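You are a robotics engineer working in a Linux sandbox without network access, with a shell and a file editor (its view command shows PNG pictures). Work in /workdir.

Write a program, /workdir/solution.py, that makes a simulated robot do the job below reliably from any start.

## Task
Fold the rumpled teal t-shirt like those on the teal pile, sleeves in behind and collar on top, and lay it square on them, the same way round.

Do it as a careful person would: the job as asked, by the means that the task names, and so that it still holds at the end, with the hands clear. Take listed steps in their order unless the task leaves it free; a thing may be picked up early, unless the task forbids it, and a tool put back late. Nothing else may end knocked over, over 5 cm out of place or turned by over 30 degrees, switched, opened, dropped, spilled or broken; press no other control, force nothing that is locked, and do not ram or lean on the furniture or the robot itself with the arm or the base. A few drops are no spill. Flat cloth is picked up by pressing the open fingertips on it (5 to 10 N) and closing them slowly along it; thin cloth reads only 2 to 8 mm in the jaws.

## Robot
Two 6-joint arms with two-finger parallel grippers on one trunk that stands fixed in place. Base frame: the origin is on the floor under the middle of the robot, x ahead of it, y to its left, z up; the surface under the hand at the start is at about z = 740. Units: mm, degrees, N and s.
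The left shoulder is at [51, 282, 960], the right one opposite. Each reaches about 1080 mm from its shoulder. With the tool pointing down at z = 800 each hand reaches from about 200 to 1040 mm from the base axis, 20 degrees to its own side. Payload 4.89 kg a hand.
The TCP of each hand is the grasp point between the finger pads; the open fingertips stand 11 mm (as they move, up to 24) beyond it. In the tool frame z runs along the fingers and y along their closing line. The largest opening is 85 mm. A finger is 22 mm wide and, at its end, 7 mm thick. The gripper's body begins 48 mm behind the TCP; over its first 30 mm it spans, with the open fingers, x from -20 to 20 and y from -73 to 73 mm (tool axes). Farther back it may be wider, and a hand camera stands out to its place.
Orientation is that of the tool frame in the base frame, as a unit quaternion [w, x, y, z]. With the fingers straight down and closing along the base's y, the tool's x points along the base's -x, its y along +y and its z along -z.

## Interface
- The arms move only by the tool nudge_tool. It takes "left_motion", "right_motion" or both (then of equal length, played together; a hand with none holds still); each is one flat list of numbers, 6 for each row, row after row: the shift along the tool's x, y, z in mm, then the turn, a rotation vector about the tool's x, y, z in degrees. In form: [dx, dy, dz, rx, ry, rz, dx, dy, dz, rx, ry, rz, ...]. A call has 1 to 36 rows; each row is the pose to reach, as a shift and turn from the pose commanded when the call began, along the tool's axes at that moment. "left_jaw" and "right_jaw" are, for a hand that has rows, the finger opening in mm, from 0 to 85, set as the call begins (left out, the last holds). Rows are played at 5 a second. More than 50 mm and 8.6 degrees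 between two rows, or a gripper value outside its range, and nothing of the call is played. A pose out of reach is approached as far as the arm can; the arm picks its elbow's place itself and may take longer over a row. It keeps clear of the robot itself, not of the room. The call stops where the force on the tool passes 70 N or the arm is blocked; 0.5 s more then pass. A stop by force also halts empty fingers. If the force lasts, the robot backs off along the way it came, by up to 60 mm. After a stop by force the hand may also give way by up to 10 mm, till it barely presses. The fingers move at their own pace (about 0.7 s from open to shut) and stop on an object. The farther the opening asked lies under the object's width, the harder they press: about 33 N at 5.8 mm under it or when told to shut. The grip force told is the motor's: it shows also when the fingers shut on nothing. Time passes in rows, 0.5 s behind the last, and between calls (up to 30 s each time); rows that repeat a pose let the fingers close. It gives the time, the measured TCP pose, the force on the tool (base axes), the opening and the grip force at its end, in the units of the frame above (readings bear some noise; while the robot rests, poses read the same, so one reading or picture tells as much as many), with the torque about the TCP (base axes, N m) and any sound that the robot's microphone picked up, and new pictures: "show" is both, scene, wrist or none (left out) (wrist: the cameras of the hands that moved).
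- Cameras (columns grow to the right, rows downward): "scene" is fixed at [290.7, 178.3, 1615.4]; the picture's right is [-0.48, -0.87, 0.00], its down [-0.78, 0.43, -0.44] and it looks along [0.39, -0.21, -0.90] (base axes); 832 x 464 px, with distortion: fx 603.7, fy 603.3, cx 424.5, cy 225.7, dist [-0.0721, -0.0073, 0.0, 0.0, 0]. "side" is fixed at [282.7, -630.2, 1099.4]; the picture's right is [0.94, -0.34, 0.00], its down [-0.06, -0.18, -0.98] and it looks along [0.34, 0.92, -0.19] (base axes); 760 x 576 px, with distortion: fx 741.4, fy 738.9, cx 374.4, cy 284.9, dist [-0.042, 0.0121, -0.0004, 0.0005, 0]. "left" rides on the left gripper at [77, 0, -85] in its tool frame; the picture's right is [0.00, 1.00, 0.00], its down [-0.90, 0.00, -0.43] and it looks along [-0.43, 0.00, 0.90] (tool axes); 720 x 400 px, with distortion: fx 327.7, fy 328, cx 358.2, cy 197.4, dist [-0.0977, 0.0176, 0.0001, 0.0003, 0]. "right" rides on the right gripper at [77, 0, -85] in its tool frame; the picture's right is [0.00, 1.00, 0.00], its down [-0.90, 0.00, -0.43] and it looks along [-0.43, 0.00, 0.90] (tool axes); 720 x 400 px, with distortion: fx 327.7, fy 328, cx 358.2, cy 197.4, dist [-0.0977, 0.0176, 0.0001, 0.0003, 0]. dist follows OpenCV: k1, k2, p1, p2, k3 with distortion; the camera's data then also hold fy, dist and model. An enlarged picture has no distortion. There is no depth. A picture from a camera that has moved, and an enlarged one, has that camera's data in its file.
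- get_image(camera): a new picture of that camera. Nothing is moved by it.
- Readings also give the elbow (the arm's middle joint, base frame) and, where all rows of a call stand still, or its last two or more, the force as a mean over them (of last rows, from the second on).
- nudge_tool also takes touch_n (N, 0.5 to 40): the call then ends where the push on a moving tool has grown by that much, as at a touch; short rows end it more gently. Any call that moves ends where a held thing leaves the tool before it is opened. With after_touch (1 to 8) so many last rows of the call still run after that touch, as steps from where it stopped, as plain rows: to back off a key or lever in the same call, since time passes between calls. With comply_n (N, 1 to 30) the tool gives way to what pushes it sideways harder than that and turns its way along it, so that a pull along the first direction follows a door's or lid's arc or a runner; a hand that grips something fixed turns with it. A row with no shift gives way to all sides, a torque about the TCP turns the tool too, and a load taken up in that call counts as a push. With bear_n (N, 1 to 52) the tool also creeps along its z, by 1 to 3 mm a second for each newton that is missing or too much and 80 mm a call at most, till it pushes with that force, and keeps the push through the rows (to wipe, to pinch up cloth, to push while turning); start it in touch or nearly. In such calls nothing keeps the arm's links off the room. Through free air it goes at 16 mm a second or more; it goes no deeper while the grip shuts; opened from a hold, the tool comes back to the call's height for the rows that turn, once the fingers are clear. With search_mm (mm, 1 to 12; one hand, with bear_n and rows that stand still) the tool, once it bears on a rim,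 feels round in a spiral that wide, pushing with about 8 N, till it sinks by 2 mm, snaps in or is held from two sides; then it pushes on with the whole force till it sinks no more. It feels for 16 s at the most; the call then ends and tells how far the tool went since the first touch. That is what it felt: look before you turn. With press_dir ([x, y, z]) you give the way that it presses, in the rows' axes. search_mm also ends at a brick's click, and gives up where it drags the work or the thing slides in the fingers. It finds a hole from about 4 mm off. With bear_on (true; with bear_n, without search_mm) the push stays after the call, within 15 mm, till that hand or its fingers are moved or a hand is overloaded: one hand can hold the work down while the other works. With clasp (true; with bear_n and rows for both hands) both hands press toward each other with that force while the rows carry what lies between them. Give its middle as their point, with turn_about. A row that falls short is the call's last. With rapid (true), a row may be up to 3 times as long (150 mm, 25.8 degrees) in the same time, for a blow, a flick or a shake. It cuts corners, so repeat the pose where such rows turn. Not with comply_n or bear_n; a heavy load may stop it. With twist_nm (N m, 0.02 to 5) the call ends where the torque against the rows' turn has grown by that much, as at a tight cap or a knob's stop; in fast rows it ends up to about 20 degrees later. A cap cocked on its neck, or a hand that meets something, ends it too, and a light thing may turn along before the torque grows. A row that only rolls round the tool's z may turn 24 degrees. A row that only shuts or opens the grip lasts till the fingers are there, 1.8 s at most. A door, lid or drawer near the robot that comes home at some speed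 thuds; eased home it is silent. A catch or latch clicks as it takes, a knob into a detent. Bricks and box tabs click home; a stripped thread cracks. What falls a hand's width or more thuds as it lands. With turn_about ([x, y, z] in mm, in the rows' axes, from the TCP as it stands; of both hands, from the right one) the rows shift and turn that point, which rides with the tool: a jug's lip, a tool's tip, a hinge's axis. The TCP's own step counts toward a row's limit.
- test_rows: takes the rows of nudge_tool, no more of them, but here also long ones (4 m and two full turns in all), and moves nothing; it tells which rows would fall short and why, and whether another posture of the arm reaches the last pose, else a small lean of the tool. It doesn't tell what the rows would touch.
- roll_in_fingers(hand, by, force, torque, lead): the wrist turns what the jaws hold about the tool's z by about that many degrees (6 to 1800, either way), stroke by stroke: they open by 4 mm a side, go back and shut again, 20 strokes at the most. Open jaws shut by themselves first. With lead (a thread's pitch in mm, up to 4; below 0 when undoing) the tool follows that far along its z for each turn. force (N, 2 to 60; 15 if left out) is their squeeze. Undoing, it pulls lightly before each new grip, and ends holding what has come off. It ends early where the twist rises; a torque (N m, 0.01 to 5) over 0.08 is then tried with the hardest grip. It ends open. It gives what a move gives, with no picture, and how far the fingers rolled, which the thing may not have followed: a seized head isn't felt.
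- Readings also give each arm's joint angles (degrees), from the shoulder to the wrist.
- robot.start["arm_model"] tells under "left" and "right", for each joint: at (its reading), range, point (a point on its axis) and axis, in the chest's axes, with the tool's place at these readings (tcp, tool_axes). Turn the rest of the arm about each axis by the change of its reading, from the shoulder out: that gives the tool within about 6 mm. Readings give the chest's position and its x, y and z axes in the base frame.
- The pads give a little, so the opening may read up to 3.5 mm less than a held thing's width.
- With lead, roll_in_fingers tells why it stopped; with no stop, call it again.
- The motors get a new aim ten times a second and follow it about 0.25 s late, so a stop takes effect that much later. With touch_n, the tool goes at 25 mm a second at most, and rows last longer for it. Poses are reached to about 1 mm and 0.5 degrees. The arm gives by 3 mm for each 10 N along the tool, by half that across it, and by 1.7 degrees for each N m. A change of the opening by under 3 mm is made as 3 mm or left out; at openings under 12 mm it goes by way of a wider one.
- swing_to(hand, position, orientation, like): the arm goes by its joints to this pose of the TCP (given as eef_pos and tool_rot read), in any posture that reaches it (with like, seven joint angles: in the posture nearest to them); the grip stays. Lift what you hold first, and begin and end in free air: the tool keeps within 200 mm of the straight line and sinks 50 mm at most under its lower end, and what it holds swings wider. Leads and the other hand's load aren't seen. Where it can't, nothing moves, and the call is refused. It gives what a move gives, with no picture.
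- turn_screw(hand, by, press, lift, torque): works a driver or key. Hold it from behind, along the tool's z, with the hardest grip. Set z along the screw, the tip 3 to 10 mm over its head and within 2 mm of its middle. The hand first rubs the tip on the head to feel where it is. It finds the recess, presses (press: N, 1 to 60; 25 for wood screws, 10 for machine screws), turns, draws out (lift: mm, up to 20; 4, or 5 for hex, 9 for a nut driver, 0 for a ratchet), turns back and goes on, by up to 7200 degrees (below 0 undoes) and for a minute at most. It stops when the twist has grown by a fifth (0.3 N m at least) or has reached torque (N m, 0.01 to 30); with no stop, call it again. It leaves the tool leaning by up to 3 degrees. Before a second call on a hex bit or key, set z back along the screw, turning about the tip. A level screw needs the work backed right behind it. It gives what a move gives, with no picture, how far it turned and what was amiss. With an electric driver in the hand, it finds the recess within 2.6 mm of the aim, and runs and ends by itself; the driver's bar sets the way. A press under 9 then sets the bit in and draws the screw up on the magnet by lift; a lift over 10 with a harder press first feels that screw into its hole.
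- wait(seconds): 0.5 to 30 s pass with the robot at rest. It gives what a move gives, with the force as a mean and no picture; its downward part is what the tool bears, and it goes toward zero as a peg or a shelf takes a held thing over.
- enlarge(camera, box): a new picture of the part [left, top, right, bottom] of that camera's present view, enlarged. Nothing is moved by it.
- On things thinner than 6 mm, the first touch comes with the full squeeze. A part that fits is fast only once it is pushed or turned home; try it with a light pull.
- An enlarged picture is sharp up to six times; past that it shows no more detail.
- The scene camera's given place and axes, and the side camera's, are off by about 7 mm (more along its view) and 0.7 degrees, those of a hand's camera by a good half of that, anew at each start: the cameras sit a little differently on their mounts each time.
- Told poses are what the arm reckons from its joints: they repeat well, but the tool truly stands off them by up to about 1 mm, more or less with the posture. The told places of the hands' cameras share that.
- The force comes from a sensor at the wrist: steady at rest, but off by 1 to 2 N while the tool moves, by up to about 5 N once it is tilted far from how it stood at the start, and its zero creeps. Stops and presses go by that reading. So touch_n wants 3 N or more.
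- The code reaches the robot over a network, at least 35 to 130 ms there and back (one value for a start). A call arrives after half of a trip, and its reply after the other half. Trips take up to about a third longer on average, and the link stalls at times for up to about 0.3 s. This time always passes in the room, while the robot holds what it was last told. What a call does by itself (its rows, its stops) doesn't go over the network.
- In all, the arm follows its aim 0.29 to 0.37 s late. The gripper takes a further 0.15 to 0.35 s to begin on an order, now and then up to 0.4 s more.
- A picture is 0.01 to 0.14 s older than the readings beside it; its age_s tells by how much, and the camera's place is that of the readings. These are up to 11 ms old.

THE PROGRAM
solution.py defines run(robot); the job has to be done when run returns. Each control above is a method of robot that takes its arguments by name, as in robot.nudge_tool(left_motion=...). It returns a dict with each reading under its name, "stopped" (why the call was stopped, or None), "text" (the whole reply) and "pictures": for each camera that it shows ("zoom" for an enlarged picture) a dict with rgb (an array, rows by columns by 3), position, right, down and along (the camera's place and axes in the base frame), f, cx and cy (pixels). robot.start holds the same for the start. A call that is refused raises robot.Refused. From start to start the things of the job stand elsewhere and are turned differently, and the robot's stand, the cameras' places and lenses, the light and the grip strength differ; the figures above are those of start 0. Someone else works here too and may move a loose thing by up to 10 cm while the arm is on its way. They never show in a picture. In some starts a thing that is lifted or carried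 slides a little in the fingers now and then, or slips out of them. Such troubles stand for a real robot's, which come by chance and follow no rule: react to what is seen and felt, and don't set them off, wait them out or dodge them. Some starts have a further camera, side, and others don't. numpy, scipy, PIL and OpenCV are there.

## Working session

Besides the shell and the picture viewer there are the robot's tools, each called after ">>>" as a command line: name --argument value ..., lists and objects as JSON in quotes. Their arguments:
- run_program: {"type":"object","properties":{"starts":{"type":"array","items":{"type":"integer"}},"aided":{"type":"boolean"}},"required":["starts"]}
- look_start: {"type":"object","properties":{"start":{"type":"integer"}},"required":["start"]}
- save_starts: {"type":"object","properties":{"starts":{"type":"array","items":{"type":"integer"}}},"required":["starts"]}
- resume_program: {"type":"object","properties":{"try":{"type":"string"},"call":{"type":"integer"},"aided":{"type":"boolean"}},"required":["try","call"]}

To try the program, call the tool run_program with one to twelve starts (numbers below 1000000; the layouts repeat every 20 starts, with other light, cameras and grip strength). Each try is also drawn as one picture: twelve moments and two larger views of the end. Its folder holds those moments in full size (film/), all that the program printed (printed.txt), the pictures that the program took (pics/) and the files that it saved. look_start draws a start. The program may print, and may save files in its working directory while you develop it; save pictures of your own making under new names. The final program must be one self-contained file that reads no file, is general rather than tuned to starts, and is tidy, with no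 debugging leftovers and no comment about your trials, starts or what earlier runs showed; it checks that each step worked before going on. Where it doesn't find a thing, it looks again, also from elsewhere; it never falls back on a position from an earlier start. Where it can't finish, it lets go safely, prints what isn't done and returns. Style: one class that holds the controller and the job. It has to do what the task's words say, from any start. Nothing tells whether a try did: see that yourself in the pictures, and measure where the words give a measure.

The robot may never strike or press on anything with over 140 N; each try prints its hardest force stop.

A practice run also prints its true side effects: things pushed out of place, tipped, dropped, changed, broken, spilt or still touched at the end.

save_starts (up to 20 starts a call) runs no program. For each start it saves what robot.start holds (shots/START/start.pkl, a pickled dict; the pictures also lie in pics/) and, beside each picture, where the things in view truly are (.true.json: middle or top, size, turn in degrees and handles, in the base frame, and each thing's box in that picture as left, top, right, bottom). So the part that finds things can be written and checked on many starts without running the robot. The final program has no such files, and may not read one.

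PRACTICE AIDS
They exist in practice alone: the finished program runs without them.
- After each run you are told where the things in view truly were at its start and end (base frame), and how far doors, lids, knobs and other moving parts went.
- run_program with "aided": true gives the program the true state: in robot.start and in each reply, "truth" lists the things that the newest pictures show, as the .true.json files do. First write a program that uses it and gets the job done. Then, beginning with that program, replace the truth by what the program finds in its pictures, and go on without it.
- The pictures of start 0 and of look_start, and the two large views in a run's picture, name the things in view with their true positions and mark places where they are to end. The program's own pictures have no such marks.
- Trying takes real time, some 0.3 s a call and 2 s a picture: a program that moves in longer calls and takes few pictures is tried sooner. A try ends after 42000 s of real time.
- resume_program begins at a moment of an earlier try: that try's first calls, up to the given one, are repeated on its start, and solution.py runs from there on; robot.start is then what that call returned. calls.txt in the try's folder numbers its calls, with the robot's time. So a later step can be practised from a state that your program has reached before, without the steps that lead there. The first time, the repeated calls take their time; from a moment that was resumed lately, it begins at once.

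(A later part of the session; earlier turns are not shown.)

```bash
cd /workdir; sed -n 460,900p dev/core.py
```

```text
            turned = cv2.warpAffine(stamp, cv2.getRotationMatrix2D((half, half), angle, 1), stamp.shape)
            overlap = cv2.matchTemplate(padded, turned, cv2.TM_CCORR)
            row, column = np.unravel_index(overlap.argmax(), overlap.shape)
            seen = padded[row:row + len(stamp), column:column + len(stamp)]
            return overlap.max() / (np.linalg.norm(turned) * np.linalg.norm(seen) + 1e-6), angle, places[row, column]

        angle = max(map(match, np.arange(-spread, spread + 1, 3.0)))[1]
        score, angle, place = max(map(match, angle + np.arange(-2, 2.1, 0.5)))
        return place, unit(places[1, 0] - places[0, 0]) * turn(angle), score

    def find_corner(self, pictures, near, doubt):
        """The sharpest corner of the shirt's outline near a place, and the way into the cloth."""
        places = grid(near, 1, 100 + doubt, 100 + doubt)
        cloth, ink, hidden = self.see_shirt(pictures, places)
        around = disc(80)
        share = cv2.filter2D(np.float32(cloth | morph(hidden, cv2.MORPH_DILATE, 8)), -1, around / around.sum())
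        printed = cv2.filter2D(ink, -1, np.float32(around)) * PIXEL ** 2 > 60
        cost = np.where(cloth, share + 0.2 * printed + 0.05 * (abs(places - near) / doubt) ** 4, 1)
        if cost.min() > 0.7:
            raise RuntimeError('no corner shows')
        tip = places.flat[cost.argmin()]
        return tip, unit(places[cloth & (abs(places - tip) < 55)].mean() - tip)

    def see_end(self, hand, near, direction, facing):
        """The shirt's points in a view of its end in a direction, and the farthest of them."""
        for _ in range(3):
            pictures = self.move({hand: self.vantage(hand, near, 580, facing)}, rest=1, show='wrist', jaws={hand: OPENING})
            places = grid(near, direction, 400, 440)
            try:
                points = places[self.see_shirt([pictures[hand]], places)[0]]
            except RuntimeError:
                near -= 200 * direction
                continue
            beyond = ((points - near) / direction).real
            if -100 < beyond.max() < 160:
                return points, points[beyond.argmax()]
            near += beyond.max() * direction
        raise RuntimeError('the end of the shirt is not seen')

    @staticmethod
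    def fit_shoulders(points, origin, heading):
        """Fits the shoulder line to the far edge of points whose middle line runs near the
        one given: the mean misfit, and the place and heading of the lettering."""
        step = 4
        line = np.interp(abs(np.arange(-200, 201, step)), *np.transpose(SHOULDER_LINE))
        fits = []
        for angle in range(-12, 13):
            local = (points - origin) / (heading * turn(angle))
            edge = np.full(133, -1000.0)
            np.maximum.at(edge, np.clip(np.round(local.imag / step).astype(int) + 66, 0, 132), local.real)
            offsets = np.lib.stride_tricks.sliding_window_view(edge[1:-1], len(line)) - line
            along = np.median(offsets, axis=1)
            misfit = abs(offsets - along[:, None]).mean(1)
            fits.append((misfit.min(), angle, along[misfit.argmin()], (misfit.argmin() - 15) * step))
        misfit, angle, along, across = min(fits)
        return misfit, origin + heading * turn(angle) * complex(along, across), heading * turn(angle)

    # ------------------------------------------------------------- the table

    def survey(self):
        """Finds the pile, the shirt and the free part of the table; returns the shirt's place."""
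        start = {hand: self.stop_of(hand)[0] for hand in HANDS}
        pictures = []
        for ahead, lean in ((300, 0), (500, 20), (560, 38)):
            pictures += self.move({hand: (complex(min(ahead, place.real), place.imag), 600, 1, lean)
                                   for hand, place in start.items()}, rest=2, show='wrist').values()
        places = self.floor_plan
        view = self.top_view(pictures, places, 10)
        found = patches(morph(self.cloth_and_ink(view)[0], cv2.MORPH_OPEN, 30), 20000)[:2]
        if len(found) < 2:
            raise RuntimeError('the shirt and the pile were not both found')
        heap, pile = sorted(found, key=lambda patch: patch.sum() / np.prod(self.box(places[patch])[2:]))
        shirt = places[heap].mean()
        self.eye = self.nearer_hand(places[pile].mean())
        self.measure_pile(places[pile].mean())
        self.map_table(self.top_view(pictures, places, 0), heap)
        bare = (self.clearance > 60) & ~morph(heap, cv2.MORPH_DILATE, 200)
        self.table += self.feel_height(places[bare][abs(places[bare] - shirt).argmin()], 0)
        self.pile_top = self.feel_height(self.pile['middle'] - 100 * self.pile['heading'], self.pile_top + 20)
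        self.adjust_eye()
        return shirt

    def adjust_eye(self):
        """Finds how far the camera's pictures lie off, from two views of the pile's print."""
        self.measure_pile(self.pile['middle'])
        heading = self.pile['heading']
        sideways = -1j * self.work_side * heading
        places = grid(self.pile['lettering'], heading, 160, 160)
        ink = self.cloth_and_ink(self.top_view(self.look(self.pile['middle'], sideways), places, self.pile_top))[1]
        lettering, _, score = self.match_print(places, ink, spread=3)
        if score > 0.7:
            self.eye_error = (lettering - self.pile['lettering']) / (sideways - heading)
            self.pile['middle'] -= self.eye_error * heading
            self.pile['lettering'] -= self.eye_error * heading

    def map_table(self, view, heap):
        """Notes how far each place lies inside the bare table beside the pile."""
        places = self.floor_plan
        colour = np.log(cv2.GaussianBlur(view, (0, 0), 1.5) + 4)
        around = morph(heap, cv2.MORPH_DILATE, 50)
        change = colour - np.median(colour[morph(around, cv2.MORPH_DILATE, 50) & ~around], 0)
        shade = change.mean(2)
        bare = (np.ptp(change, axis=2) < 0.15) & (shade > -0.6) & (ndimage.morphological_gradient(shade, 5) < 0.15)
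        local = (places - self.pile['middle']) / self.pile['heading']
        self.work_side = np.sign(local[heap].mean().imag)
        beside = (local.real < 400) & (local.imag * self.work_side > self.pile['width'] / 2)
        free = morph(morph((bare | around) & beside, cv2.MORPH_CLOSE, 10), cv2.MORPH_OPEN, 160)
        free = ndimage.binary_fill_holes(patches(free, 0)[0])
        self.clearance = PIXEL * (ndimage.distance_transform_edt(free) - ndimage.distance_transform_edt(~free))
        self.work_middle = places[self.clearance > 0.9 * self.clearance.max()].mean()

    def plan(self, cloth, reaches, heading, spread):
        """Origin and heading at which points of cloth lie on free table and the hands reach
        their (hand, point, height); height 0 stands for a pinch."""
        corner = self.floor_plan[0, 0]
        origins = self.floor_plan[::8, ::8][self.clearance[::8, ::8] > -40]
        best = (np.inf,)
        for angle in range(-spread, spread + 1, 10):
            direction = heading * turn(angle)
            cells = (origins[:, None] + direction * cloth - corner) / PIXEL
            room = ndimage.map_coordinates(self.clearance, [cells.real, cells.imag], order=0, cval=-200)
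            cost = (np.maximum(30 - room, 0) ** 2).mean(1) * 4 - np.minimum(room.min(1), 100) + 3 * abs(angle)
            cost += 0.3 * abs(origins)
            for hand, point, height in reaches:
                cost += self.overreach(hand, origins + direction * point, height) ** 2
            best = min(best, (cost.min(), angle, cost.argmin()))
        return origins[best[2]], heading * turn(best[1])

    def abreast(self, origin, heading, way, span, sense=1):
        """Stages that take two hands along a way, side by side and within their reach; with
        a sense of -1 the left hand is on the right of the way."""
        facing = heading * sense
        stages = []
        for along, height in way:
            places = {hand: origin + heading * along + 0.5j * SIDE[hand] * facing * span for hand in HANDS}
            back = max(self.distance(hand, place, height) - 1055 for hand, place in places.items())
            stages.append({hand: (place - 1.15 * max(back, 0) * facing, height, facing, 0)
                           for hand, place in places.items()})
        return stages

    # ------------------------------------------------------------- spreading

    def take_corners(self, tips):
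        """Has each hand look closely at its corner and pinch it, till the grips hold."""
        for inset in (19, 27, 35):
            pictures = self.move({hand: self.vantage(hand, tip, 340) for hand, tip in tips.items()},
                                 rest=1, show='wrist', jaws=dict.fromkeys(tips, OPENING))
            grips = {}
            for hand in tips:
                tips[hand], inward = self.find_corner([pictures[hand]], tips[hand], 60)
                grips[hand] = (tips[hand] + inset * inward, toward(inward, self.outward(hand, tips[hand]) - 1j * SIDE[hand]))
            self.pinch(grips)
            tips = {hand: tip for hand, tip in tips.items() if hand not in self.holders()}
            if not tips:
                return
            self.release(*tips)
        raise RuntimeError('a corner was not gripped')

    def take_heap(self):
        """With empty hands, takes the corner that sticks out most from the shirt."""
        places = grid(self.shirt, 1, 500, 500)
        pictures = self.look(self.shirt)
        seen = places[self.see_shirt(pictures, places)[0]].mean()
        if abs(seen - self.shirt) > 60:
            pictures = self.look(seen)
        self.shirt = seen
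        tip, _ = self.find_corner(pictures, seen, 400)
        hand = self.first_hand(tip)
        self.move({OTHER[hand]: self.parking(OTHER[hand])})
        self.take_corners({hand: tip})

    def first_hand(self, tip):
        far_hand = OTHER[self.eye]
        return far_hand if abs(tip - self.shoulder[far_hand]) < 1040 else self.eye

    def take_second(self, hand, tip):
        """Takes a corner with the free hand; the other gives it room, or lets go."""
        anchor = OTHER[hand]
        place, height, facing, _ = self.stop_of(anchor)
        aside = max(120 - SIDE[anchor] * (place - tip).imag, 0)
        place += 1j * SIDE[anchor] * aside
        if aside > 130 or abs(place - tip) < 250:
            self.release(anchor)
            self.move({anchor: self.parking(anchor)})
        elif aside:
            self.move({anchor: (place, height + aside, facing, 0)})
        self.take_corners({hand: tip})

    def take_tail(self):
        """With one hand holding, trails the shirt over the table and takes its other end."""
        hand, = self.holders()
        free = OTHER[hand]
        (start, high), (_, low) = TRAIL
        tail = low - high - 40
        origin, heading = self.plan(rectangle(tail, -10, 90), [(hand, *stop) for stop in TRAIL] + [(free, tail, 0)],
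                                    self.pile['heading'] * turn(45 * SIDE[hand]), 40)
        place, height, facing, _ = self.stop_of(hand)
        way = [{hand: (origin + heading * along, height, 1, 0)} for along, height in TRAIL]
        self.shirt = origin + heading * start / 2
        self.move({hand: (place, max(height, 300), facing, 0), free: self.parking(free)}, way[0], ramp=0.4, rest=2)
        self.check_grip(hand)
        self.move(way[1], speed=380, ramp=0.2)
        near = origin + heading * tail
        self.take_second(free, self.see_end(free, near, -heading, toward(1j * heading, self.outward(free, near)))[1])

    def pull_taut(self, origin, heading, stop):
        """Lifts the shirt with both hands and draws them apart; returns the taut span."""
        span = self.held_span() - 25
        self.move(*self.hoist(self.abreast(origin, heading, [stop], span)[0]), speed=450, ramp=0.4, rest=1)
        slack = self.tension()
        while span < 780:
            self.check_grip(*HANDS)
            span += 50
            self.move(*self.abreast(origin, heading, [stop], span), speed=130)
            if self.tension() - slack > 3:
                return span - min((self.tension() - slack - 3) * 4, 50)
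        raise RuntimeError('the shirt does not come taut')

    def lay_out(self):
        """With both hands holding, lays the shirt out and takes the corners at its far end.
        Where that end is the shoulders, returns the frame of the lettering instead."""
        older, newer = self.holders()
        reaches = [(hand, along + 280j * SIDE[hand], height) for hand in HANDS for along, height in ((0, 350), (-350, 0))]
        origin, heading = self.plan(rectangle(-580, 10, 270), reaches, self.pile['heading'], 30)
        self.shirt = origin - 200 * heading
        start = max(-LAY_RUN, (330 - origin.real) / heading.real)
        span = self.pull_taut(origin, heading, (start, 720))
        _, high, low = next(heights for heights in LAY_HEIGHTS if span < heights[0])
        self.move(*self.abreast(origin, heading, ((start, high), (0, low)), span), speed=350, ramp=0.2)
        self.move(*self.abreast(origin, heading, ((0, 170),), min(span, 440)), speed=350)
        self.release(older)
        points, tip = self.see_end(older, origin - heading * (high - low + 30), -heading, heading)
        misfit, *frame = self.fit_shoulders(points, origin - 300 * heading, -heading)
        if span < HEM_SPAN and misfit < 10:
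            self.release(newer)
            return frame
        corners = {hand: points[(points / (heading * turn(135 * SIDE[hand]))).real.argmax()] for hand in HANDS}
        if (abs(corners['left'] - corners['right']) > 400
                and all(((corner - tip) / heading).real < 130 for corner in corners.values())):
            self.release(newer)
            self.take_corners(corners)
        else:
            self.take_second(older, tip)

    def spread(self):
        """Works on the shirt until its shoulders lie flat; returns the lettering's frame."""
        for _ in range(14):
            try:
                frame = (self.take_heap, self.take_tail, self.lay_out)[len(self.holders())]()
                if frame:
                    return frame
            except RuntimeError as trouble:
                self.note(trouble)
                self.shirt = self.work_middle
                empty = [hand for hand in HANDS if hand not in self.holders()]
                if empty:
                    self.release(*empty)
        raise RuntimeError('the shirt did not open out')

    # --------------------------------------------------------------- folding

    def measure_shirt(self, near, heading, facing):
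        """The shirt's points, and the frame of its lettering if the print lies flat on top."""
        places = grid(near, heading, 300, 400)
        cloth, ink, _ = self.see_shirt(self.look(near, toward(facing, self.outward(self.eye, near))), places)
        *frame, score = self.match_print(places, ink)
        return places[cloth], ink.sum() * PIXEL ** 2 > 400, frame if score > 0.6 else None

    @staticmethod
    def edges(points, across):
        """Where the cloth begins and ends along a line beside the middle line."""
        along = points.real[abs(points.imag - across) < 3]
        if not len(along):
            raise RuntimeError('the shirt does not lie open')
        return along.min(), along.max()

    def fold_in_half(self, lettering, heading):
        """Lifts the shirt by its shoulders and lays the chest over the hem; returns its frame."""
        points, face_up, frame = self.measure_shirt(lettering + 100 * heading, heading, heading)
        lettering, heading = frame or self.fit_shoulders(points, lettering + 200 * heading, heading)[1:]
        points = (points - lettering) / heading
        grips = {}
        for hand in HANDS:
            across = -SIDE[hand] * SHOULDER_GRIP
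            grips[hand] = (lettering + heading * complex(self.shoulder_edge(points, across) - 20, across), -heading)
        self.shoulder_pinch(grips, face_up)
        self.check_grip(*HANDS)
        span = abs(grips['left'][0] - grips['right'][0]) - OPENING
        sense = -1 if face_up else 1
        length = self.pile['length'] + 8
        way = self.half_fold_way(-length / 2)
        reaches = [(hand, along + 0.5j * sense * SIDE[hand] * span, height) for hand in HANDS for along, height in way[1:]]
        reaches += [(hand, point, 0) for hand, point in self.side_grips(length).items()]
        wanted = self.pile['heading'] * turn(-self.work_side * (90 - 35 * sense))
        origin, heading = self.plan(rectangle(-length / 2, length / 2, 225), reaches, wanted, 20)
        self.shirt = origin
        stages = self.half_stages(origin, heading, way, span, sense)
        self.move(*self.hoist(stages[0]), speed=400, ramp=0.6, rest=2)
        self.check_grip(*HANDS)
        self.move(*stages[1:], speed=250, ramp=0.4)
        self.release(*HANDS)
        return origin, heading

    def shoulder_pinch(self, grips, face_up):
        self.pinch(grips)

    def half_stages(self, *plan):
        return self.abreast(*plan)

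    def shoulder_edge(self, points, across):
        return self.edges(points, across)[1]

    def half_fold_way(self, fold):
        end = -fold - GRIP_TO_COLLAR
        chest = end - fold
        hem = fold + HEM_TO_GRIP - chest - 12
        return ((hem + 40, HEM_TO_GRIP + 45), (hem - 90, HEM_TO_GRIP - 40), (fold - 35, chest + 25),
                (fold - 10, chest - 15), (end - 40, 75), (end, 60), (end, 32))

    def side_grips(self, length):
        """Where the hands hold the line of a side fold, in the frame of the half-folded shirt."""
        across = 1j * self.work_side * (self.pile['width'] / 2 - 3)
        ends = (length / 2 - 68 + across, -length / 2 + 28 + across)

        def farthest(hands):
            return max(abs(self.pile['middle'] + self.pile['heading'] * np.conj(end) - self.shoulder[hand])
                       for hand, end in zip(hands, ends))

        return dict(zip(min(HANDS, HANDS[::-1], key=farthest), ends))

    def fold_onto_pile(self, near, heading):
        """Lifts the half-folded shirt along one side fold and lays it on the pile, sides under."""
        self.find_pile_again()
        points, _, frame = self.measure_shirt(near, heading, 1j * heading)
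        if not frame:
            raise RuntimeError('the print does not lie flat')
        lettering, heading = frame
        points = (points - lettering) / heading
        fold = np.median([self.edges(points, across)[0] for across in range(-120, 121, 20)])
        collar = points.real[abs(points.imag) < 130].max()
        middle = lettering + heading * (fold + collar) / 2
        self.check_half(points, fold, collar)
        grips = self.side_grips(collar - fold)
        self.pinch({hand: (middle + heading * point, heading) for hand, point in grips.items()}, opening=80)
        self.check_grip(*HANDS)
        twists = {hand: self.stop_of(hand)[2] / heading for hand in HANDS}
        stages, short = self.side_stages(grips, twists)
        self.move(*self.hoist(stages[0]), speed=400, ramp=0.6, rest=2)
        self.check_grip(*HANDS)
        self.move(*stages[1:], speed=250, ramp=0.4)
        self.release(*HANDS, opening=35)
        if short:
            self.draw_over(short)

    def check_half(self, points, fold, collar):
        if abs(collar - fold - self.pile['length']) > 25:
            raise RuntimeError('the half fold has the wrong length')

    def side_way(self, half):
        """(across, height, lean of the near hand, lean of the far hand)"""
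        return ((-130, 515, -12, 45), (-60, 450, -8, 45), (half - 70, 370, 10, 45), (half - 28, 325, 20, 45),
                (half - 28, 240, 20, 45), (10, 135, 30, 40), (16 - half, 42, 35, 35))

    def side_stages(self, grips, twists):
        """The stages that lay the side folds, and by how much they stay short of the pile."""
        heading = self.pile['heading']
        away = -1j * self.work_side * heading
        places = {hand: self.pile['middle'] + heading * point.real for hand, point in grips.items()}
        way = np.array(self.side_way(abs(grips['left'].imag)), float) + (0, self.pile_top, 0, 0)
        short = next(short for short in range(0, 1000, 5) if all(
            self.distance(hand, place + away * (way[:, 0] - short), way[:, 1]).max() < 1078 for hand, place in places.items()))
        if short <= 50:
            way[:-1, 0] -= short
            short = 0
        else:
            short += 20
            way[:, 0] -= short
            way[-1, 1] -= self.pile_top
        return [{hand: (place + away * across, height, heading * twists[hand], away * (near if hand == self.eye else far))
                 for hand, place in places.items()} for across, height, near, far in way], short

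    def draw_over(self, distance):
        """Draws the folded shirt across the pile by its far side."""
        hand, heading = self.eye, self.pile['heading']
        away = -1j * self.work_side * heading
        place = self.pile['middle'] + away * (self.pile['width'] / 2 - distance - 25)
        self.move({OTHER[hand]: self.parking(OTHER[hand])})
        self.pinch({hand: (place, heading)}, opening=60, level=self.pile_top + 5)
        self.check_grip(hand)
        height = self.pile_top + 36
        self.move({hand: (place, height, heading, 0)}, {hand: (place + away * distance, height, heading, 25 * away)}, speed=120)
        self.release(hand, opening=35)

    # --------------------------------------------------------------- the job

    def note(self, trouble):
        print('Trying again:', trouble)

    def let_go(self):
        """Lays whatever the hands hold on the free table and opens them."""
        holding = self.holders()
        for hand in HANDS:
            if hand not in holding:
                self.release(hand)
                self.move({hand: self.parking(hand)})
        if holding:
            span = min(self.held_span(), 300) if len(holding) == 2 else 0
            stages = self.abreast(self.work_middle, 1, ((60, 720), (60, 450), (-100, 130)), span)
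            self.move(*({hand: stage[hand] for hand in holding} for stage in stages), speed=400, ramp=0.2)
            self.release(*holding)
            self.shirt = self.work_middle

    def do_job(self):
        self.shirt = self.survey()
        for _ in range(4):
            try:
                self.fold_onto_pile(*self.fold_in_half(*self.spread()))
                self.look(self.pile['middle'], self.pile['heading'])
                return
            except RuntimeError as trouble:
                self.note(trouble)
                self.let_go()


def run(robot):
    ShirtFolder(robot).do_job()
```

```bash
cd /workdir; cat dev/wrap.py; echo ------; cat dev/batch3.py; echo -----; cat tools/lg.py tools/taut.py tools/vs.py tools/top.py
```

```text
"""Logging wrapper for practice runs."""
import os,re,time,pickle,traceback,inspect,numpy as np
import core
from core import *
class TimeUp(Exception): pass
def R(x): return np.round(x).astype(int).tolist() if not np.iscomplexobj(x) else complex(np.round(x))
class Spy:
    def __init__(s,r,limit):
        s.r=r; s.start=r.start; s.Refused=r.Refused; s.calls=[]; s.t0=time.time(); s.f=open('log.txt','a'); s.t=r.start['t']; s.limit=limit; s.truth=None; s.n=0; s.np=0; s.index=[]
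    def log(s,*a): print('[%d|%.0f|%.1f]'%(s.n,time.time()-s.t0,s.t),*a,file=s.f,flush=True)
    def where(s):
        return '/'.join(f.function for f in reversed(inspect.stack(0)) if f.filename.endswith('core.py') and f.function not in('send','do_job','spread','move'))
    def call(s,n,k,extra=False):
        if time.time()-s.t0>s.limit and not extra: raise TimeUp
        o=getattr(s.r,n)(**k); s.n+=1; s.t=o.get('t',s.t); w=s.where()
        if not extra: s.calls.append((n,k,o))
        if 'left_eef_pos' in o:
            s.log(w,' '.join('%s%s F%s w%.1f'%(h[0].upper(),R(o[h+'_eef_pos']),R(o[h+'_contact_force']),o[h+'_grip_width']) for h in HANDS),o['stopped'] or '', *['| '+l[:160] for l in o.get('text','').split('\n') if re.search('short|reach|block|clear',l)])
        for c,p in (o.get('pictures') or {}).items():
            s.np+=1; name='v%03d_%s.jpg'%(s.n,c); cv2.imwrite(name,p['rgb'][...,::-1],[1,92]); s.index.append((name,w,s.t,{a:b for a,b in p.items() if a!='rgb'}))
        for t in o.get('truth') or []:
            if t['name']=='teal t-shirt':
                if not s.truth or t.get('own_corners')!=s.truth.get('own_corners'): s.log('   TRUTH',{a:b for a,b in t.items() if a not in('box','name')})
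                s.truth=t
        return o
    def __getattr__(s,n): return lambda **k:s.call(n,k)
    def snap(s,*cams):
        for c in cams:
            if c in s.start['pictures']: s.call('get_image',dict(camera=c),True)
    def dump(s): pickle.dump((s.start,s.calls),open('calls.pkl','wb')); pickle.dump(s.index,open('index.pkl','wb'))
class Logged(ShirtFolder):
    V={}
    def log(s,*a): s.robot.log('  ',*a)
    def holding(s): return any(0.3<s.reading[h+'_grip_width']<20 for h in HANDS)
    def move(s,*st,**k):
        if s.V.get('split') and k.get('speed')==250 and len(st)>4:
            n=len(st)//3
            for part in (st[:n],st[n:2*n],st[2*n:]): super().move(*part,**dict(k,ramp=0.2)); s.robot.snap('side','scene')
            return []
        o=super().move(*st,**k)
        if s.holding() and k.get('speed')in(120,250,350,380,400): s.robot.snap('side','scene')
        return o
    def plan(s,*a):
        o,h=super().plan(*a); s.log('plan',R(o),R(np.angle(h,deg=True))); return o,h
    def find_corner(s,*a):
        t,i=super().find_corner(*a); s.log('corner',R(t),R(np.angle(i,deg=True))); return t,i
    def see_end(s,*a):
        p,t=super().see_end(*a); s.log('end',R(t),'expected',R(a[1])); return p,t
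    def pull_taut(s,*a):
        o=super().pull_taut(*a); s.log('TAUT',round(o),s.holders()); s.story.append('T%d'%o); s.robot.snap('side','scene'); return o
    def fit_shoulders(s,*a):
        o=super().fit_shoulders(*a); s.log('fit',round(o[0],1),R(o[1]),R(np.angle(o[2],deg=True))); return o
    def take_heap(s): s.story.append('heap'); return super().take_heap()
    def take_tail(s): s.story.append('tail'); return super().take_tail()
    def fold_in_half(s,*a): s.story.append('half'); return super().fold_in_half(*a)
    def fold_onto_pile(s,*a): s.story.append('pile'); return super().fold_onto_pile(*a)
    def note(s,t): s.log('TROUBLE',t); s.story.append('!'+str(t)[:28]); s.robot.snap('side','scene')
    story=[]
    def match_print(s,*a,**k):
        t=super().match_print(*a,**k); s.log('match',R(t[0]),round(np.angle(t[1],deg=True),1),round(float(t[2]),2)); return t
    def survey(s):
        o=super().survey(); s.log('survey',round(s.table,1),round(s.pile_top,1),{k:np.round(v,2) for k,v in s.pile.items() if k!='stamp'},np.round(s.eye_error,1)); return o
    def let_go(s):
        s.log('LET GO')
        if time.time()-s.robot.t0>s.V.get('last_start',1e9): raise TimeUp
        super().let_go()
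def drive(robot,cls,limit,job=lambda f:f.do_job()):
    spy=Spy(robot,limit); f=cls(spy)
    try: job(f)
    except TimeUp: print('time up',round(spy.t))
    except Exception: spy.log(traceback.format_exc()); print(traceback.format_exc()[-200:])
    try: spy.snap('scene','side')
    finally:
        spy.dump(); pickle.dump({k:v for k,v in f.__dict__.items() if k not in('robot',)},open('state.pkl','wb')); print(*f.story,'end',round(spy.t),round(time.time()-spy.t0))
def start_number():
    m=re.search(r'start(\d+)',os.getcwd()); return int(m.group(1)) if m else 0
------
from wrap import *
VAR={0:dict(split=1),5:dict(long=1),7:dict(left=1),8:dict(left=1,lean=(34,45),split=1),2:{},10:{},17:dict(split=1),14:dict(drag='y'),13:dict(drag='press'),6:dict(drag='x'),3:dict(drag='y'),1:dict(drag='x')}
class F(Logged):
    min_lean=0
    def first_hand(s,t): return s.eye if s.V.get('left') else super().first_hand(t)
    def check_half(s,p,f,c):
        s.log('half fold',round(f),'collar',round(c),'length',round(c-f),round(s.pile['length'])); s.story.append('L%d'%(c-f))
        if abs(c-f-s.pile['length'])>60: raise RuntimeError('half length')
    def shoulder_edge(s,pts,across):
        if across<0: s.log('top edge',[round(pts.real[abs(pts.imag-a)<3].max(initial=-999)) for a in range(-320,321,40)])
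        return super().shoulder_edge(pts,across)
    def pinch_stop(s,hand,place,facing,opening,level):
        if s.min_lean: l=s.min_lean*toward(facing,s.outward(hand,place)); return place,level+s.tip_depth(opening,l),facing,l
        return super().pinch_stop(hand,place,facing,opening,level)
    def shoulder_pinch(s,g,up):
        s.up=up; s.story.append('up' if up else 'down')
        if not up: s.min_lean=s.V.get('lean',(0,0))[0]
        try: s.pinch(g)
        finally: s.min_lean=0
    def half_stages(s,origin,heading,*a):
        st=s.abreast(origin,heading,*a); l=0 if s.up else s.V.get('lean',(0,0))[1]
        return [{h:(*v[:3],-l*min(1,.4+.3*i)*heading) for h,v in x.items()} for i,x in enumerate(st)]
    def side_way(s,half):
        w=super().side_way(half)
        return w[:3]+((half+24,280,35,45),(half+5,250,35,45))+w[5:] if s.V.get('long') else w
    def offset(s,short=0):
        h=s.pile['heading']; away=-1j*s.work_side*h
        places=grid(s.pile['lettering']-short*away,h,200,200)
        ink=s.cloth_and_ink(s.top_view(s.look(s.pile['middle']-short*away,h),places,s.pile_top+12))[1]
        p,t,sc=s.match_print(places,ink); o=(p-s.pile['lettering'])/h; s.log('OFFSET',R(o),round(np.angle(t/h,deg=True),1)); s.story.append('off%s'%R(o)); return -(o*h/away).real,sc
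    def draw_over(s,d):
        m,sc=s.offset(d); s.robot.snap('side','scene')
        if sc>.6 and abs(m-d)<45: d=m
        mode=s.V.get('drag','y'); hand,h=s.eye,s.pile['heading']; away=-1j*s.work_side*h
        if mode=='y': return super().draw_over(d)
        place=s.pile['middle']+away*(s.pile['width']/2-d-25)
        if mode=='x':
            s.pinch({hand:(place,away)},opening=50,level=s.pile_top+5); s.check_grip(hand); z=s.pile_top+36
            s.move({hand:(place,z,away,0)},{hand:(place+away*d,z,away,25*away)},speed=120); s.release(hand,opening=45)
        else:
            l=20*away; z=s.pile_top+8+s.tip_depth(85,l)
            s.move({hand:(place,z+80,away,l)},jaws={hand:85}); s.move({hand:(place,z,away,l)},speed=200)
            inv=s.axes_of(hand).inv(); n=int(d/16)+1
            s.send({hand:[[0]*6]*3+[np.r_[inv.apply([(away*x).real,(away*x).imag,0]),0,0,0] for x in np.linspace(0,d,n+1)[1:]]},bear_n=5)
            s.robot.snap('side','scene'); s.release(hand,opening=85)
    def do_job(s):
        s.shirt=s.survey()
        for _ in range(4):
            try: s.fold_onto_pile(*s.fold_in_half(*s.spread())); s.offset(); return
            except RuntimeError as t: s.note(t); s.let_go()
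def run(robot):
    F.V=dict(VAR.get(start_number()%20,VAR[0]),last_start=7000)
    drive(robot,F,11000)
-----
import sys,re
run=sys.argv[1]; a,b=int(sys.argv[2]),int(sys.argv[3]); 
for l in open(f'/workdir/runs/{run}/log.txt'):
    m=re.match(r'\[(\d+)\|(\d+)\|([\d.]+)\](.*)',l)
    if not m: print(l.rstrip()[:200]); continue
    if not a<=int(m[1])<=b: continue
    t=m[4]
    if 'TRUTH' in t:
        if len(sys.argv)>4:
            d=eval(t[t.index('{'):]); print(m[1],'   T',[[round(v) for v in c] for c in d['own_corners']],[round(v) for v in d['neck']],d.get('lies_open'))
        continue
    t=re.sub(r'take_\w+|fold_in_half|fold_onto_pile',lambda k:k[0].split('_')[-1],t).replace(', ',',').replace('','')
    print(m[1],m[3],t.strip()[:230])
import sys,re,numpy as np
def rows(run):
    L=R=T=None
    for l in open(f'/workdir/runs/{run}/log.txt'):
        m=re.match(r'\[(\d+)\|(\d+)\|([\d.]+)\](.*)',l)
        if not m: continue
        t=m[4]; p=re.search(r'L(\[.*?\]) F(\[.*?\]) w([\d.]+) R(\[.*?\]) F(\[.*?\]) w([\d.]+)(.*)',t)
        if p: L,R=np.array(eval(p[1])),np.array(eval(p[4])); w=(p[3],p[6]); wh=t.split()[0]
        elif 'TRUTH' in t:
            d=eval(t[t.index('{'):]); T=np.array(d['own_corners']+[d['neck']])
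            if wh=='take_tail' and max(L[2],R[2])>1500 and pend!=m[1]: pend=m[1]; H=L if L[2]>R[2] else R; yield f'{m[1]} {m[3]} hang w{w} dist {np.linalg.norm(T-H,axis=1).round().astype(int)}'
        elif 'TAUT' in t: yield f'{m[1]} {m[3]} {t.split()[1]} w{w} L{np.linalg.norm(T-L,axis=1).round().astype(int)} R{np.linalg.norm(T-R,axis=1).round().astype(int)} drop{(L[2]-T[:,2]).round().astype(int)}'
        elif 'TROUBLE' in t and 'reach' not in t: yield f'{m[1]}    {wh} {t.strip()[:100]}'
        if not p and L is None: pend=None
        if m[1]=='1': pend=None
if __name__=='__main__':
    for r in sys.argv[1:]:
        print('==',r)
        for x in rows(r): print('  ',x.replace("'",'').replace(', ',','))
"""vs.py run first last cams cols w : sheet of logged pictures"""
import sys,pickle,os
sys.path.insert(0,'/workdir/tools')
from sheet import sheet
def pick(run,a,b,cams):
    idx=pickle.load(open(f'/workdir/runs/{run}/index.pkl','rb'))
    return [(f'/workdir/runs/{run}/{n}',f'{run[4:]} {n[1:-4]} {w[:24]}') for n,w,t,c in idx if a<=int(n[1:4])<=b and n[5:-4] in cams]
if __name__=='__main__':
    run,a,b,cams,cols,w=sys.argv[1:7]; L=pick(run,int(a),int(b),cams.split(','))
    sheet([f for f,_ in L],sys.argv[7] if len(sys.argv)>7 else '/workdir/view/a.png',int(cols),int(w),[l for _,l in L]); print(len(L))
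import sys,pickle,numpy as np,cv2
sys.path.insert(0,'/workdir/tools')
from geo import ortho
def cam(run,n):
    idx=pickle.load(open(f'/workdir/runs/{run}/index.pkl','rb'))
    name,w,t,c=[i for i in idx if (i[0][1:-4]==n if isinstance(n,str) else int(i[0][1:4])==n)][0]
    return dict(c,rgb=cv2.imread(f'/workdir/runs/{run}/{name}'))
def top(run,n,mid,z=745,h=250,res=1,gain=1.6):
    im=ortho(cam(run,n),mid.real-h,mid.real+h,mid.imag-h,mid.imag+h,z,res); return cv2.convertScaleAbs(im,alpha=gain)
def px(p,mid,h=250,res=1): return (int((mid.imag+h-p.imag)/res),int((mid.real+h-p.real)/res))
```

```bash
cd /workdir; cat dev/mock.py dev/mockrun.py; ls runs/009_start60 | head -30; ls runs/009_start60 | wc -l; ls view /tmp/*.py; cat solution.py
```

```text
"""Kinematic stand-in with a flat-picture renderer: catches program errors, reach and clearance trouble."""
import sys,pickle,json,numpy as np,cv2
from scipy.spatial.transform import Rotation as Rot
H=('left','right'); BASE={'left':np.array([60.,420,960]),'right':np.array([60.,-420,960])}; SG={'left':-1,'right':1}
PILES={k:(650+386j,1) for k in (0,5,7,8,9,18,19)}
PILES.update({2:(450+386j,1),4:(550+386j,1),10:(800+386j,1),14:(800+436j,1),15:(800+436j,1),16:(700+436j,1),17:(750+436j,1),13:(750+486j,1),6:(700+536j,1),3:(750+586j,1),11:(750+586j,1),1:(600+736j,1),12:(850-250j,np.exp(-.25j*np.pi))})
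def links(h,p,R):
    z=R[:,2]; W=p-242*z; d=W-BASE[h]; r=np.hypot(d[0],d[1])
    psi=np.arctan2(d[1],d[0])-SG[h]*np.arcsin(min(1,134/r)); n=np.array([-np.sin(psi),np.cos(psi),0]); u=np.array([np.cos(psi),np.sin(psi),0])
    a5=np.cross(z,n); a5/=np.linalg.norm(a5); W2=W-100*a5; W1=W2-SG[h]*134*n; v=W1-BASE[h]; D=np.linalg.norm(v)
    al=np.arctan2(v[2],v@u)+np.arccos(np.clip((425**2+D*D-392**2)/(2*425*D),-1,1)); E=BASE[h]+425*(np.cos(al)*u+np.array([0,0,np.sin(al)]))
    i=SG[h]*138*n; cam=p+R@[77,0,-85]
    roll=np.degrees(np.arctan2(a5@R[:,1],-a5@R[:,0]))
    return dict(reach=D,roll=roll,caps=[(BASE[h]+i,E+i,55),(E+i,E,55),(E,W1,45),(W1-SG[h]*15*n,W2,46),(W2,W,46),(W+0*z,p-75*z,45),(p-63*z-45*R[:,1],p-63*z+45*R[:,1],20),(p-100*z,cam,22),(p-48*z,p+15*z,10)])
def pts(L): return np.array([np.r_[a+(b-a)*t,r] for a,b,r in L['caps'] for t in np.linspace(0,1,7)])
TEAL=(55,105,103)
SHIRT=np.array([0+246j,430+240j,400+285j,545+345j,625+238j,685+80j,668+40j]); SHIRT=np.r_[SHIRT,np.conj(SHIRT[::-1])]
class Mock:
    Refused=ValueError; verbose=True
    def __init__(s,k):
        s.k=k; s.start=pickle.load(open(f'/workdir/shots/{k}/start.pkl','rb')); s.d={a:b for a,b in s.start.items() if a!='pictures'}; s.d['t']=0
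        s.P,s.E=PILES[k]; s.warn={}; s.stage=''; s.pics=[]
        T=[t for t in json.load(open(f'/workdir/shots/{k}/pics/000_scene.true.json'))['things'] if t['name']=='teal t-shirt'][0]
        c=complex(*T['centre'][:2]); s.draw([c+np.exp(1j*np.arange(9)*.7)*np.array([130,100,140,110,150,100,140,120,135])],(c+20*s.E,s.E))
        s.cmd={h:s.pose(h) for h in H}
    def px(s,p): q=(np.asarray(p)-s.P)/s.E; return np.stack([(q.imag+1500)/2,(q.real+900)/2],-1)
    def poly(s,p,c): cv2.fillPoly(s.tex,[np.int32(np.round(s.px(p)*16))],c,cv2.LINE_AA,4)
    def rect(s,o,e,a0,a1,b0,b1,c): s.poly(o+e*np.array([a0+1j*b0,a1+1j*b0,a1+1j*b1,a0+1j*b1]),c)
    def stamp(s,o,e):
        W=(205,205,195)
        for b in np.linspace(-86,86,16): s.rect(o,e,-10,10,b-3,b+3,W)
        for b in np.linspace(-66,66,16): s.rect(o,e,-38,-32,b-2,b+2,W)
        s.rect(o,e,25,105,-22,22,W); s.rect(o,e,29,101,-18,18,TEAL); s.rect(o,e,45,85,-3,3,(200,180,60))
    def draw(s,polys,stamp=None):
        s.tex=np.full((900,1100,3),30,np.uint8); R=lambda *a:s.rect(s.P,s.E,*a)
        R(-250,900,-1290,700,(170,165,155)); R(-190,-30,-1000,-745,(170,140,30)); R(0,110,-1020,-835,(150,60,40)); R(230,420,-1250,-830,(90,90,90))
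        for p in polys: s.poly(p,TEAL)
        if stamp: s.stamp(*stamp)
        s.low=s.tex; s.tex=np.zeros_like(s.low)
        s.poly(s.P+s.E*np.array([-182+141j,158+141j,182+80j,168,182-80j,158-141j,-182-141j]),TEAL); s.stamp(s.P-85*s.E,s.E); s.top=s.tex
    def pose(s,h):
        q=s.d[h+'_tool_rot']; return np.array(s.d[h+'_eef_pos'],float),Rot.from_quat([*q[1:],q[0]]).as_matrix()
    def picture(s,h):
        p,R=s.pose(h); c=dict(position=p+R@[77,0,-85],right=R@[0,1,0],down=R@[-.903,0,-.43],along=R@[-.43,0,.903],f=328.,fy=328.,cx=358.,cy=197.,dist=[0,0,0,0,0])
        v,u=np.mgrid[:400,:720]; ray=((u-358)/328)[...,None]*c['right']+((v-197)/328)[...,None]*c['down']+c['along']; out=[]
        for z,tex in ((742,s.low),(777,s.top)):
            t=(z-c['position'][2])/np.minimum(ray[...,2],-1e-3); q=np.float32(s.px(c['position'][0]+t*ray[...,0]+1j*(c['position'][1]+t*ray[...,1])))
            out.append(cv2.remap(tex,q[...,0],q[...,1],cv2.INTER_LINEAR))
        c['rgb']=np.where(out[1][...,1:2]>60,out[1],out[0]); s.pics.append(c); return c
    def note(s,what,v):
        key=(s.stage,what)
        if round(float(v))>s.warn.get(key,(0,))[0]: s.warn[key]=(round(float(v)),)+tuple(int(x) for h in H for x in s.now[h][0]-[s.P.real,s.P.imag,740]) if s.verbose else (round(float(v)),)
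    def check(s,poses):
        Q={}; s.now=poses
        for h in H:
            L=links(h,*poses[h]); Q[h]=q=pts(L)
            if L['reach']>812: s.note(h+' reach',L['reach']-812)
            if L['reach']<200: s.note(h+' near',200-L['reach'])
            if abs(L['roll'])>172: s.note(h+' roll',abs(L['roll']))
            loc=(q[:,0]+1j*q[:,1]-s.P)/s.E
            for nm,v in (('wall',(loc.imag+q[:,3]).max()-234),('backwall',(loc.real+q[:,3]).max()-465),('table',(745-q[:-7,2]+q[:-7,3])[loc.real[:-7]>-280].max(initial=-1)),
                 ('clutter',np.minimum.reduce([-820-loc.imag+q[:,3],loc.real+q[:,3]+10,np.where(loc.real+q[:,3]>220,1020,880)-q[:,2]+q[:,3]]).max())):
                if v>0: s.note(h+' '+nm,v)
        g=(np.linalg.norm(Q['left'][:,None,:3]-Q['right'][None,:,:3],axis=2)-Q['left'][:,None,3]-Q['right'][None,:,3]).min()
        if g<45: s.note('arms close',45-g)
    def nudge_tool(s,**k):
        rows={h:np.reshape(k[h+'_motion'],(-1,6)) for h in H if h+'_motion' in k}; n=len(next(iter(rows.values()))); assert 1<=n<=36 and all(len(r)==n for r in rows.values())
        m=3 if k.get('rapid') else 1; cur=dict(s.cmd); s.d['stopped']=None
        for i in range(n):
            for h,r in rows.items():
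                p0,R0=s.cmd[h]; p=p0+R0@r[i,:3]; R=R0@Rot.from_rotvec(r[i,3:],degrees=True).as_matrix()
                if np.linalg.norm(p-cur[h][0])>50*m or np.degrees(Rot.from_matrix(cur[h][1].T@R).magnitude())>8.6*m: s.note('ROW TOO LONG',np.degrees(Rot.from_matrix(cur[h][1].T@R).magnitude()))
                cur[h]=(p,R)
                if 'touch_n' in k:
                    q=(complex(*p[:2])-s.P)/s.E; z=803 if abs(q.real)<180 and abs(q.imag)<140 else 764
                    if p[2]<z: p[2]=z; s.d['stopped']='touch'
            s.check(cur)
            if s.d['stopped']: break
        s.cmd=cur; s.d['t']+=n*.2+.65
        for h in rows:
            p,R=cur[h]; q=Rot.from_matrix(R).as_quat(); s.d[h+'_eef_pos']=p.round(1).tolist(); s.d[h+'_tool_rot']=[q[3],*q[:3]]
            s.d[h+'_contact_force']=[0,0,8 if p[2]<770 else 0]
            if h+'_jaw' in k:
                if k[h+'_jaw']==0: s.d['t']+=1.6/len(rows)
                s.d[h+'_grip_width']=max(k[h+'_jaw'],2)
        line=cur['left'][0]-cur['right'][0]; sp=np.linalg.norm(line)
        if getattr(s,'taut',None) and min(cur[h][0][2] for h in H)>1000:
            T=max(sp-s.taut,0)*.2*line/sp; s.d['left_contact_force']=(-T).tolist(); s.d['right_contact_force']=T.tolist()
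        s.before_picture()
        return dict(s.d,pictures={h:s.picture(h) for h in rows} if k.get('show') else {})
    def before_picture(s): pass
    def get_image(s,camera): s.before_picture(); return {'pictures':{camera:s.picture(camera)}}
import sys,traceback,numpy as np
sys.path.insert(0,'/workdir/dev')
import core
from core import *
from mock import Mock,SHIRT
class F(ShirtFolder):
    pending=None; k=0
    def stage(s,n): s.robot.stage=n; s.times.append((n,round(s.robot.d['t'])))
    def note(s,t): print('  trouble',s.robot.stage,t); s.n+=1; assert s.n<3
    def take_heap(s): s.stage('heap'); return super().take_heap()
    def first_hand(s,t): return s.eye if s.flip else super().first_hand(t)
    def take_tail(s): s.stage('tail'); return super().take_tail()
    def lay_out(s):
        s.k+=1; s.stage('lay%d'%s.k); s.robot.taut=(700,630,430)[min(s.k,3)-1]; return super().lay_out()
    def plan(s,*a):
        o,h=super().plan(*a); m=s.robot; s.plans.append((m.stage,complex(np.round((o-m.P)/m.E)),round(np.angle(h/m.E,deg=True))))
        if m.stage=='tail': m.draw([o+h*np.array([-560,-480-60j,0-50j,50j,-480+60j])])
        if m.stage=='lay1':
            l=s.lat*SIDE[s.holders()[1]]; m.draw([o+h*np.array([-290+1j*l,60-230j,60+230j])])
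        if m.stage=='lay2': m.draw([o+h*np.array([-350+246j,-350-246j,60-240j,60+240j])])
        if m.stage=='lay3':
            e=-h; hem=o+h*(685-385); P=SHIRT.copy(); P=np.where(P.real<260,260+1j*P.imag,P)
            m.draw([hem+e*P],None if s.flip else (hem+e*425,e))
        if m.stage=='half':
            L=s.pile['length']+8; hem=o+h*(L/2-685)
            P=SHIRT.copy(); P=np.where(P.real<685-L,685-L+1j*P.imag,P); m.taut=None
            m.draw([hem+h*P],(hem+h*425,h))
        return o,h
    def check_half(s,p,f,c): s.plans.append(('len',round(c-f)))
    def side_stages(s,*a):
        o=super().side_stages(*a); s.plans.append(('short',o[1])); return o
def go(k,flip=False,lat=0):
    m=Mock(k); f=F(m); f.times=[]; f.plans=[]; f.flip=flip; f.lat=lat; f.n=0
    try:
        f.stage('survey'); f.shirt=f.survey()
        fr=f.spread()
        f.stage('half'); fr=f.fold_in_half(*fr)
        f.stage('pile'); f.fold_onto_pile(*fr)
        f.stage('end')
    except Exception: print(traceback.format_exc()[-300:])
    print(k,m.P,f.times[-1],*['%s %s %s'%(p+('',))[:3] for p in f.plans if p[0] not in('lay2','lay3','len')]); print('   warn',*['%s %s'%(' '.join(a),str(b).replace(' ','')) for a,b in m.warn.items() if b[0]>5 and a[0]!='survey'],flush=True)
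    return m,f
if __name__=='__main__':
    for k in map(int,sys.argv[1:]): m,f=go(k,False,-50); go(k,True,100)
    print(f.times)
calls.pkl
calls.txt
film.png
index.pkl
log.txt
printed.txt
solution.py
state.pkl
v001_left.jpg
v001_right.jpg
v002_left.jpg
v002_right.jpg
v003_left.jpg
v003_right.jpg
v005_left.jpg
v013_left.jpg
v015_left.jpg
v017_left.jpg
v019_right.jpg
v025_side.jpg
v026_scene.jpg
v027_left.jpg
v028_left.jpg
v029_left.jpg
v039_side.jpg
v040_scene.jpg
v042_side.jpg
v043_scene.jpg
v045_side.jpg
v046_scene.jpg
76
/tmp/a.py
/tmp/c.py
/tmp/g.py
/tmp/g2.py
/tmp/h.py
/tmp/m.py
/tmp/m3.py
/tmp/pol.py
/tmp/t.py
/tmp/v.py

view:
a.png
b.png
import sys
sys.path.insert(0,'/workdir/dev')
from batch3 import run
```

```bash
cd /workdir; python3 tools/taut.py $(cd runs; ls -d 009_*) | cut -c1-150 | grep -v "out of reach" | head -120
```

```text
== 009_start60
   23 42.7 hang w(0.0,3.7) dist [ 41 423 641 103 368]
   38 65.2 686 w(2.8,3.7) L[692 299  32 612 315] R[ 39 398 696 107 380] drop[32 56 31 67 49]
   44    lay_out TROUBLE stopped in row 3 (right hand): the force on the tool passed its limit at 112 N (the readings
   50 77.0 685 w(2.8,3.7) L[690 311  32 638 310] R[ 39 397 689 101 390] drop[32 90 32 85 71]
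   56    lay_out TROUBLE stopped in row 3 (right hand): the force on the tool passed its limit at 81 N (the readings 
   62 89.0 694 w(2.8,3.7) L[700 562  32 684 363] R[ 43 419 706 121 413] drop[ 36 335  32 113 165]
   84 119.3 756 w(4.0,4.3) L[757 537  16 681 354] R[ 25 427 760 460 648] drop[ 16 292  11 407 301]
   104 148.2 531 w(4.7,3.7) L[727 583 170 533 148] R[538 750 548  32 407] drop[536 579 169  33  63]
   123 179.2 488 w(1.6,3.1) L[506  34 591 741 701] R[ 28 490 740 511 693] drop[ 17  23 588 508 650]
== 009_start61
   24 44.6 hang w(0.0,6.8) dist [ 45 425 650 103 377]
   39 72.0 680 w(4.3,6.5) L[689 304  33 584 298] R[ 49 397 687 111 396] drop[32 74 33 43 55]
   59 102.7 698 w(3.7,4.3) L[633 523 101 607 252] R[ 69 406 693 442 603] drop[ -1 300  94 379 211]
   80 136.3 666 w(4.7,8.1) L[647 522  29 682 352] R[ 79 367 692 436 570] drop[ 25 277  26 413 294]
   104 169.5 682 w(4.7,3.7) L[743 485  33 676 362] R[533 741 684  31 387] drop[513 471  31  30 154]
== 009_start62
   23 41.8 hang w(0.0,3.9) dist [ 29 441 755 526 668]
   36 63.0 721 w(5.3,3.9) L[725 515  25 683 368] R[ 30 430 723 515 662] drop[ 28 298  25 464 333]
   59 90.8 735 w(4.8,4.8) L[745 512  54 682 375] R[ 27 374 718 464 653] drop[ 13 225  24 412 327]
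   78 120.1 533 w(6.0,3.7) L[717 517 115 540 161] R[536 689 452  27 398] drop[532 500  57  26  66]
   100 150.4 615 w(4.4,3.7) L[188 286 647 620 640] R[557 747 695  26 380] drop[161 275 592  27 364]
   122 181.0 677 w(3.7,3.7) L[179 275 693 577 643] R[532 559  25 699 375] drop[ 69 213  26 527 344]
== 009_start63
   23 41.6 hang w(0.0,4.0) dist [ 35 420 696 482 617]
   37 67.4 721 w(3.5,4.0) L[717 528  26 684 375] R[ 34 423 724 489 648] drop[ 30 296  25 445 334]
   63 105.1 hang w(44.9,3.5) dist [554 785 703  36 391]
   75 128.1 712 w(5.3,3.3) L[469  90  18 730 365] R[566 686 731  33 402] drop[362  73  18  22 105]
   146 216.2 hang w(4.4,45.1) dist [381  49  24 645 299]
   161 239.6 682 w(4.0,4.0) L[408  69  25 687 368] R[538 693 688  14 356] drop[319  66  16   4 109]
== 009_start65
   23 44.0 hang w(0.0,4.9) dist [ 31 427 704 479 615]
   35 64.0 665 w(4.9,4.3) L[667 508  22 679 379] R[ 31 424 664 467 606] drop[ 27 323  20 443 340]
   56 93.5 682 w(7.5,5.2) L[616 476  15 653 350] R[ 70 443 681 471 627] drop[ 22 306  15 431 318]
   79 124.6 659 w(8.4,4.1) L[686 424  16 675 344] R[531 728 679  34 394] drop[490 416  16  32 143]
   104 157.9 732 w(6.7,3.5) L[741 477  37 638 302] R[ 31 443 733 546 552] drop[ 19 272  27 456 180]
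   123 184.3 hang w(3.5,45.2) dist [567 791 705  22 391]
== 009_start66
   23 45.4 hang w(0.0,6.0) dist [ 20 421 647 103 375]
   39 73.2 691 w(3.5,4.5) L[705 319  33 604 309] R[ 21 396 712 116 404] drop[14 54 31 47 47]
   52    lay_out/take_second/take_corners/pinch TROUBLE stopped in row 2 (right hand): the force on the tool passed its limit at 70 N (the readings 
   56 93.9 hang w(3.2,45.2) dist [771 533  29 689 350]
   68 114.9 762 w(3.2,4.0) L[767 545  30 700 379] R[ 31 430 775 471 646] drop[ 25 296  27 422 319]
   92 146.3 652 w(6.5,3.2) L[711 461  42 648 339] R[529 762 658  39 388] drop[504 457  38  28 148]
   112 175.0 487 w(2.5,3.5) L[496  26 572 740 714] R[ 32 491 747 563 699] drop[ 14   9 572 561 660]
== 009_start67
   24 40.0 hang w(4.4,85.3) dist [ 25 423 743 510 661]
   37 60.9 799 w(3.9,3.6) L[ 27 450 805 511 687] R[806 552  30 690 367] drop[ 25 296  27 433 312]
   43    lay_out TROUBLE stopped in row 4 (right hand): the force on the tool passed its limit at 78 N (the readings 
   51 74.8 798 w(3.9,3.6) L[ 27 450 803 513 689] R[804 550  29 696 367] drop[ 25 296  26 438 314]
   72 104.7 675 w(5.7,4.4) L[ 17 307 662 545 653] R[677 595 186 540 176] drop[ 16 269 172 423 168]
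   95 137.0 750 w(8.1,4.4) L[ 37 402 763 513 670] R[762 527  32 686 348] drop[ 23 259  31 447 302]
   115 165.0 659 w(4.4,3.9) L[ 79 415 690 439 616] R[617 590 142 524 165] drop[ 55 364 129 346 149]
== 009_start68
   23 40.6 hang w(4.1,85.2) dist [ 26 417 735 509 657]
   36 64.4 788 w(3.6,4.1) L[ 29 452 789 513 680] R[790 564  27 705 380] drop[ 27 317  26 448 327]
   42    lay_out TROUBLE stopped in row 4 (right hand): the force on the tool passed its limit at 73 N (the readings 
   50 79.0 791 w(3.6,4.1) L[ 29 448 793 515 681] R[794 559  26 708 381] drop[ 27 308  25 450 327]
   69 105.9 565 w(4.8,3.6) L[ 10 364 552 472 550] R[569 467  63 531 178] drop[ -5 298  56 411 169]
   92 136.4 593 w(2.9,6.7) L[229 270 573 538 597] R[606 541  97 528 178] drop[225 244  90 440 176]
   112 162.6 610 w(2.4,3.6) L[183 346 635 489 588] R[650 601 200 499 146] drop[182 327 189 384 138]
== 009_start70
   23 42.1 hang w(0.0,4.0) dist [ 25 443 754 515 661]
   36 61.0 745 w(6.5,4.3) L[753 526  44 395  72] R[ 26 458 755 491 685] drop[ 25 314  44 224   7]
   52 79.7 hang w(4.8,45.1) dist [739 506  39 457  89]
   66 103.7 757 w(5.2,5.2) L[769 535  41 497 125] R[ 26 445 766 480 704] drop[ 10 302  41 302 103]
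   163    release TROUBLE the shirt did not open out
== 009_start73
   23 41.1 hang w(0.0,5.2) dist [ 30 402 630  84 357]
   38 65.2 681 w(3.6,5.2) L[688 283  34 634 295] R[ 32 413 692 110 398] drop[27 54 32 91 49]
   153    release TROUBLE the shirt did not open out
   285    release TROUBLE the shirt did not open out
   417    release TROUBLE the shirt did not open out
   549    release TROUBLE the shirt did not open out
== 009_start74
   23 41.5 hang w(0.0,4.3) dist [ 30 421 706 483 619]
   36 61.5 722 w(4.0,4.3) L[723 538  27 688 372] R[ 32 423 723 491 643] drop[ 31 307  26 449 330]
   151    release TROUBLE the shirt did not open out
   283    release TROUBLE the shirt did not open out
   415    release TROUBLE the shirt did not open out
   547    release TROUBLE the shirt did not open out
== 009_start77
   23 44.9 hang w(0.0,6.0) dist [  9 438 714 505 651]
   37 69.0 786 w(4.1,4.3) L[791 539  32 700 384] R[  9 446 791 521 690] drop[  5 287  31 450 333]
   64 113.2 hang w(44.8,3.6) dist [553 783 703  33 388]
   78 138.1 817 w(1.5,3.2) L[483  39 164 813 477] R[559 809 695  33 387] drop[319  25  95  24 126]
   102 171.3 665 w(5.2,3.6) L[335  93 544 664 632] R[530 683 690  11 367] drop[261  85 507  11 337]
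   127 199.5 700 w(4.1,4.1) L[765 539  29 714 393] R[513 767 711  10 362] drop[495 518  25  10 123]
```

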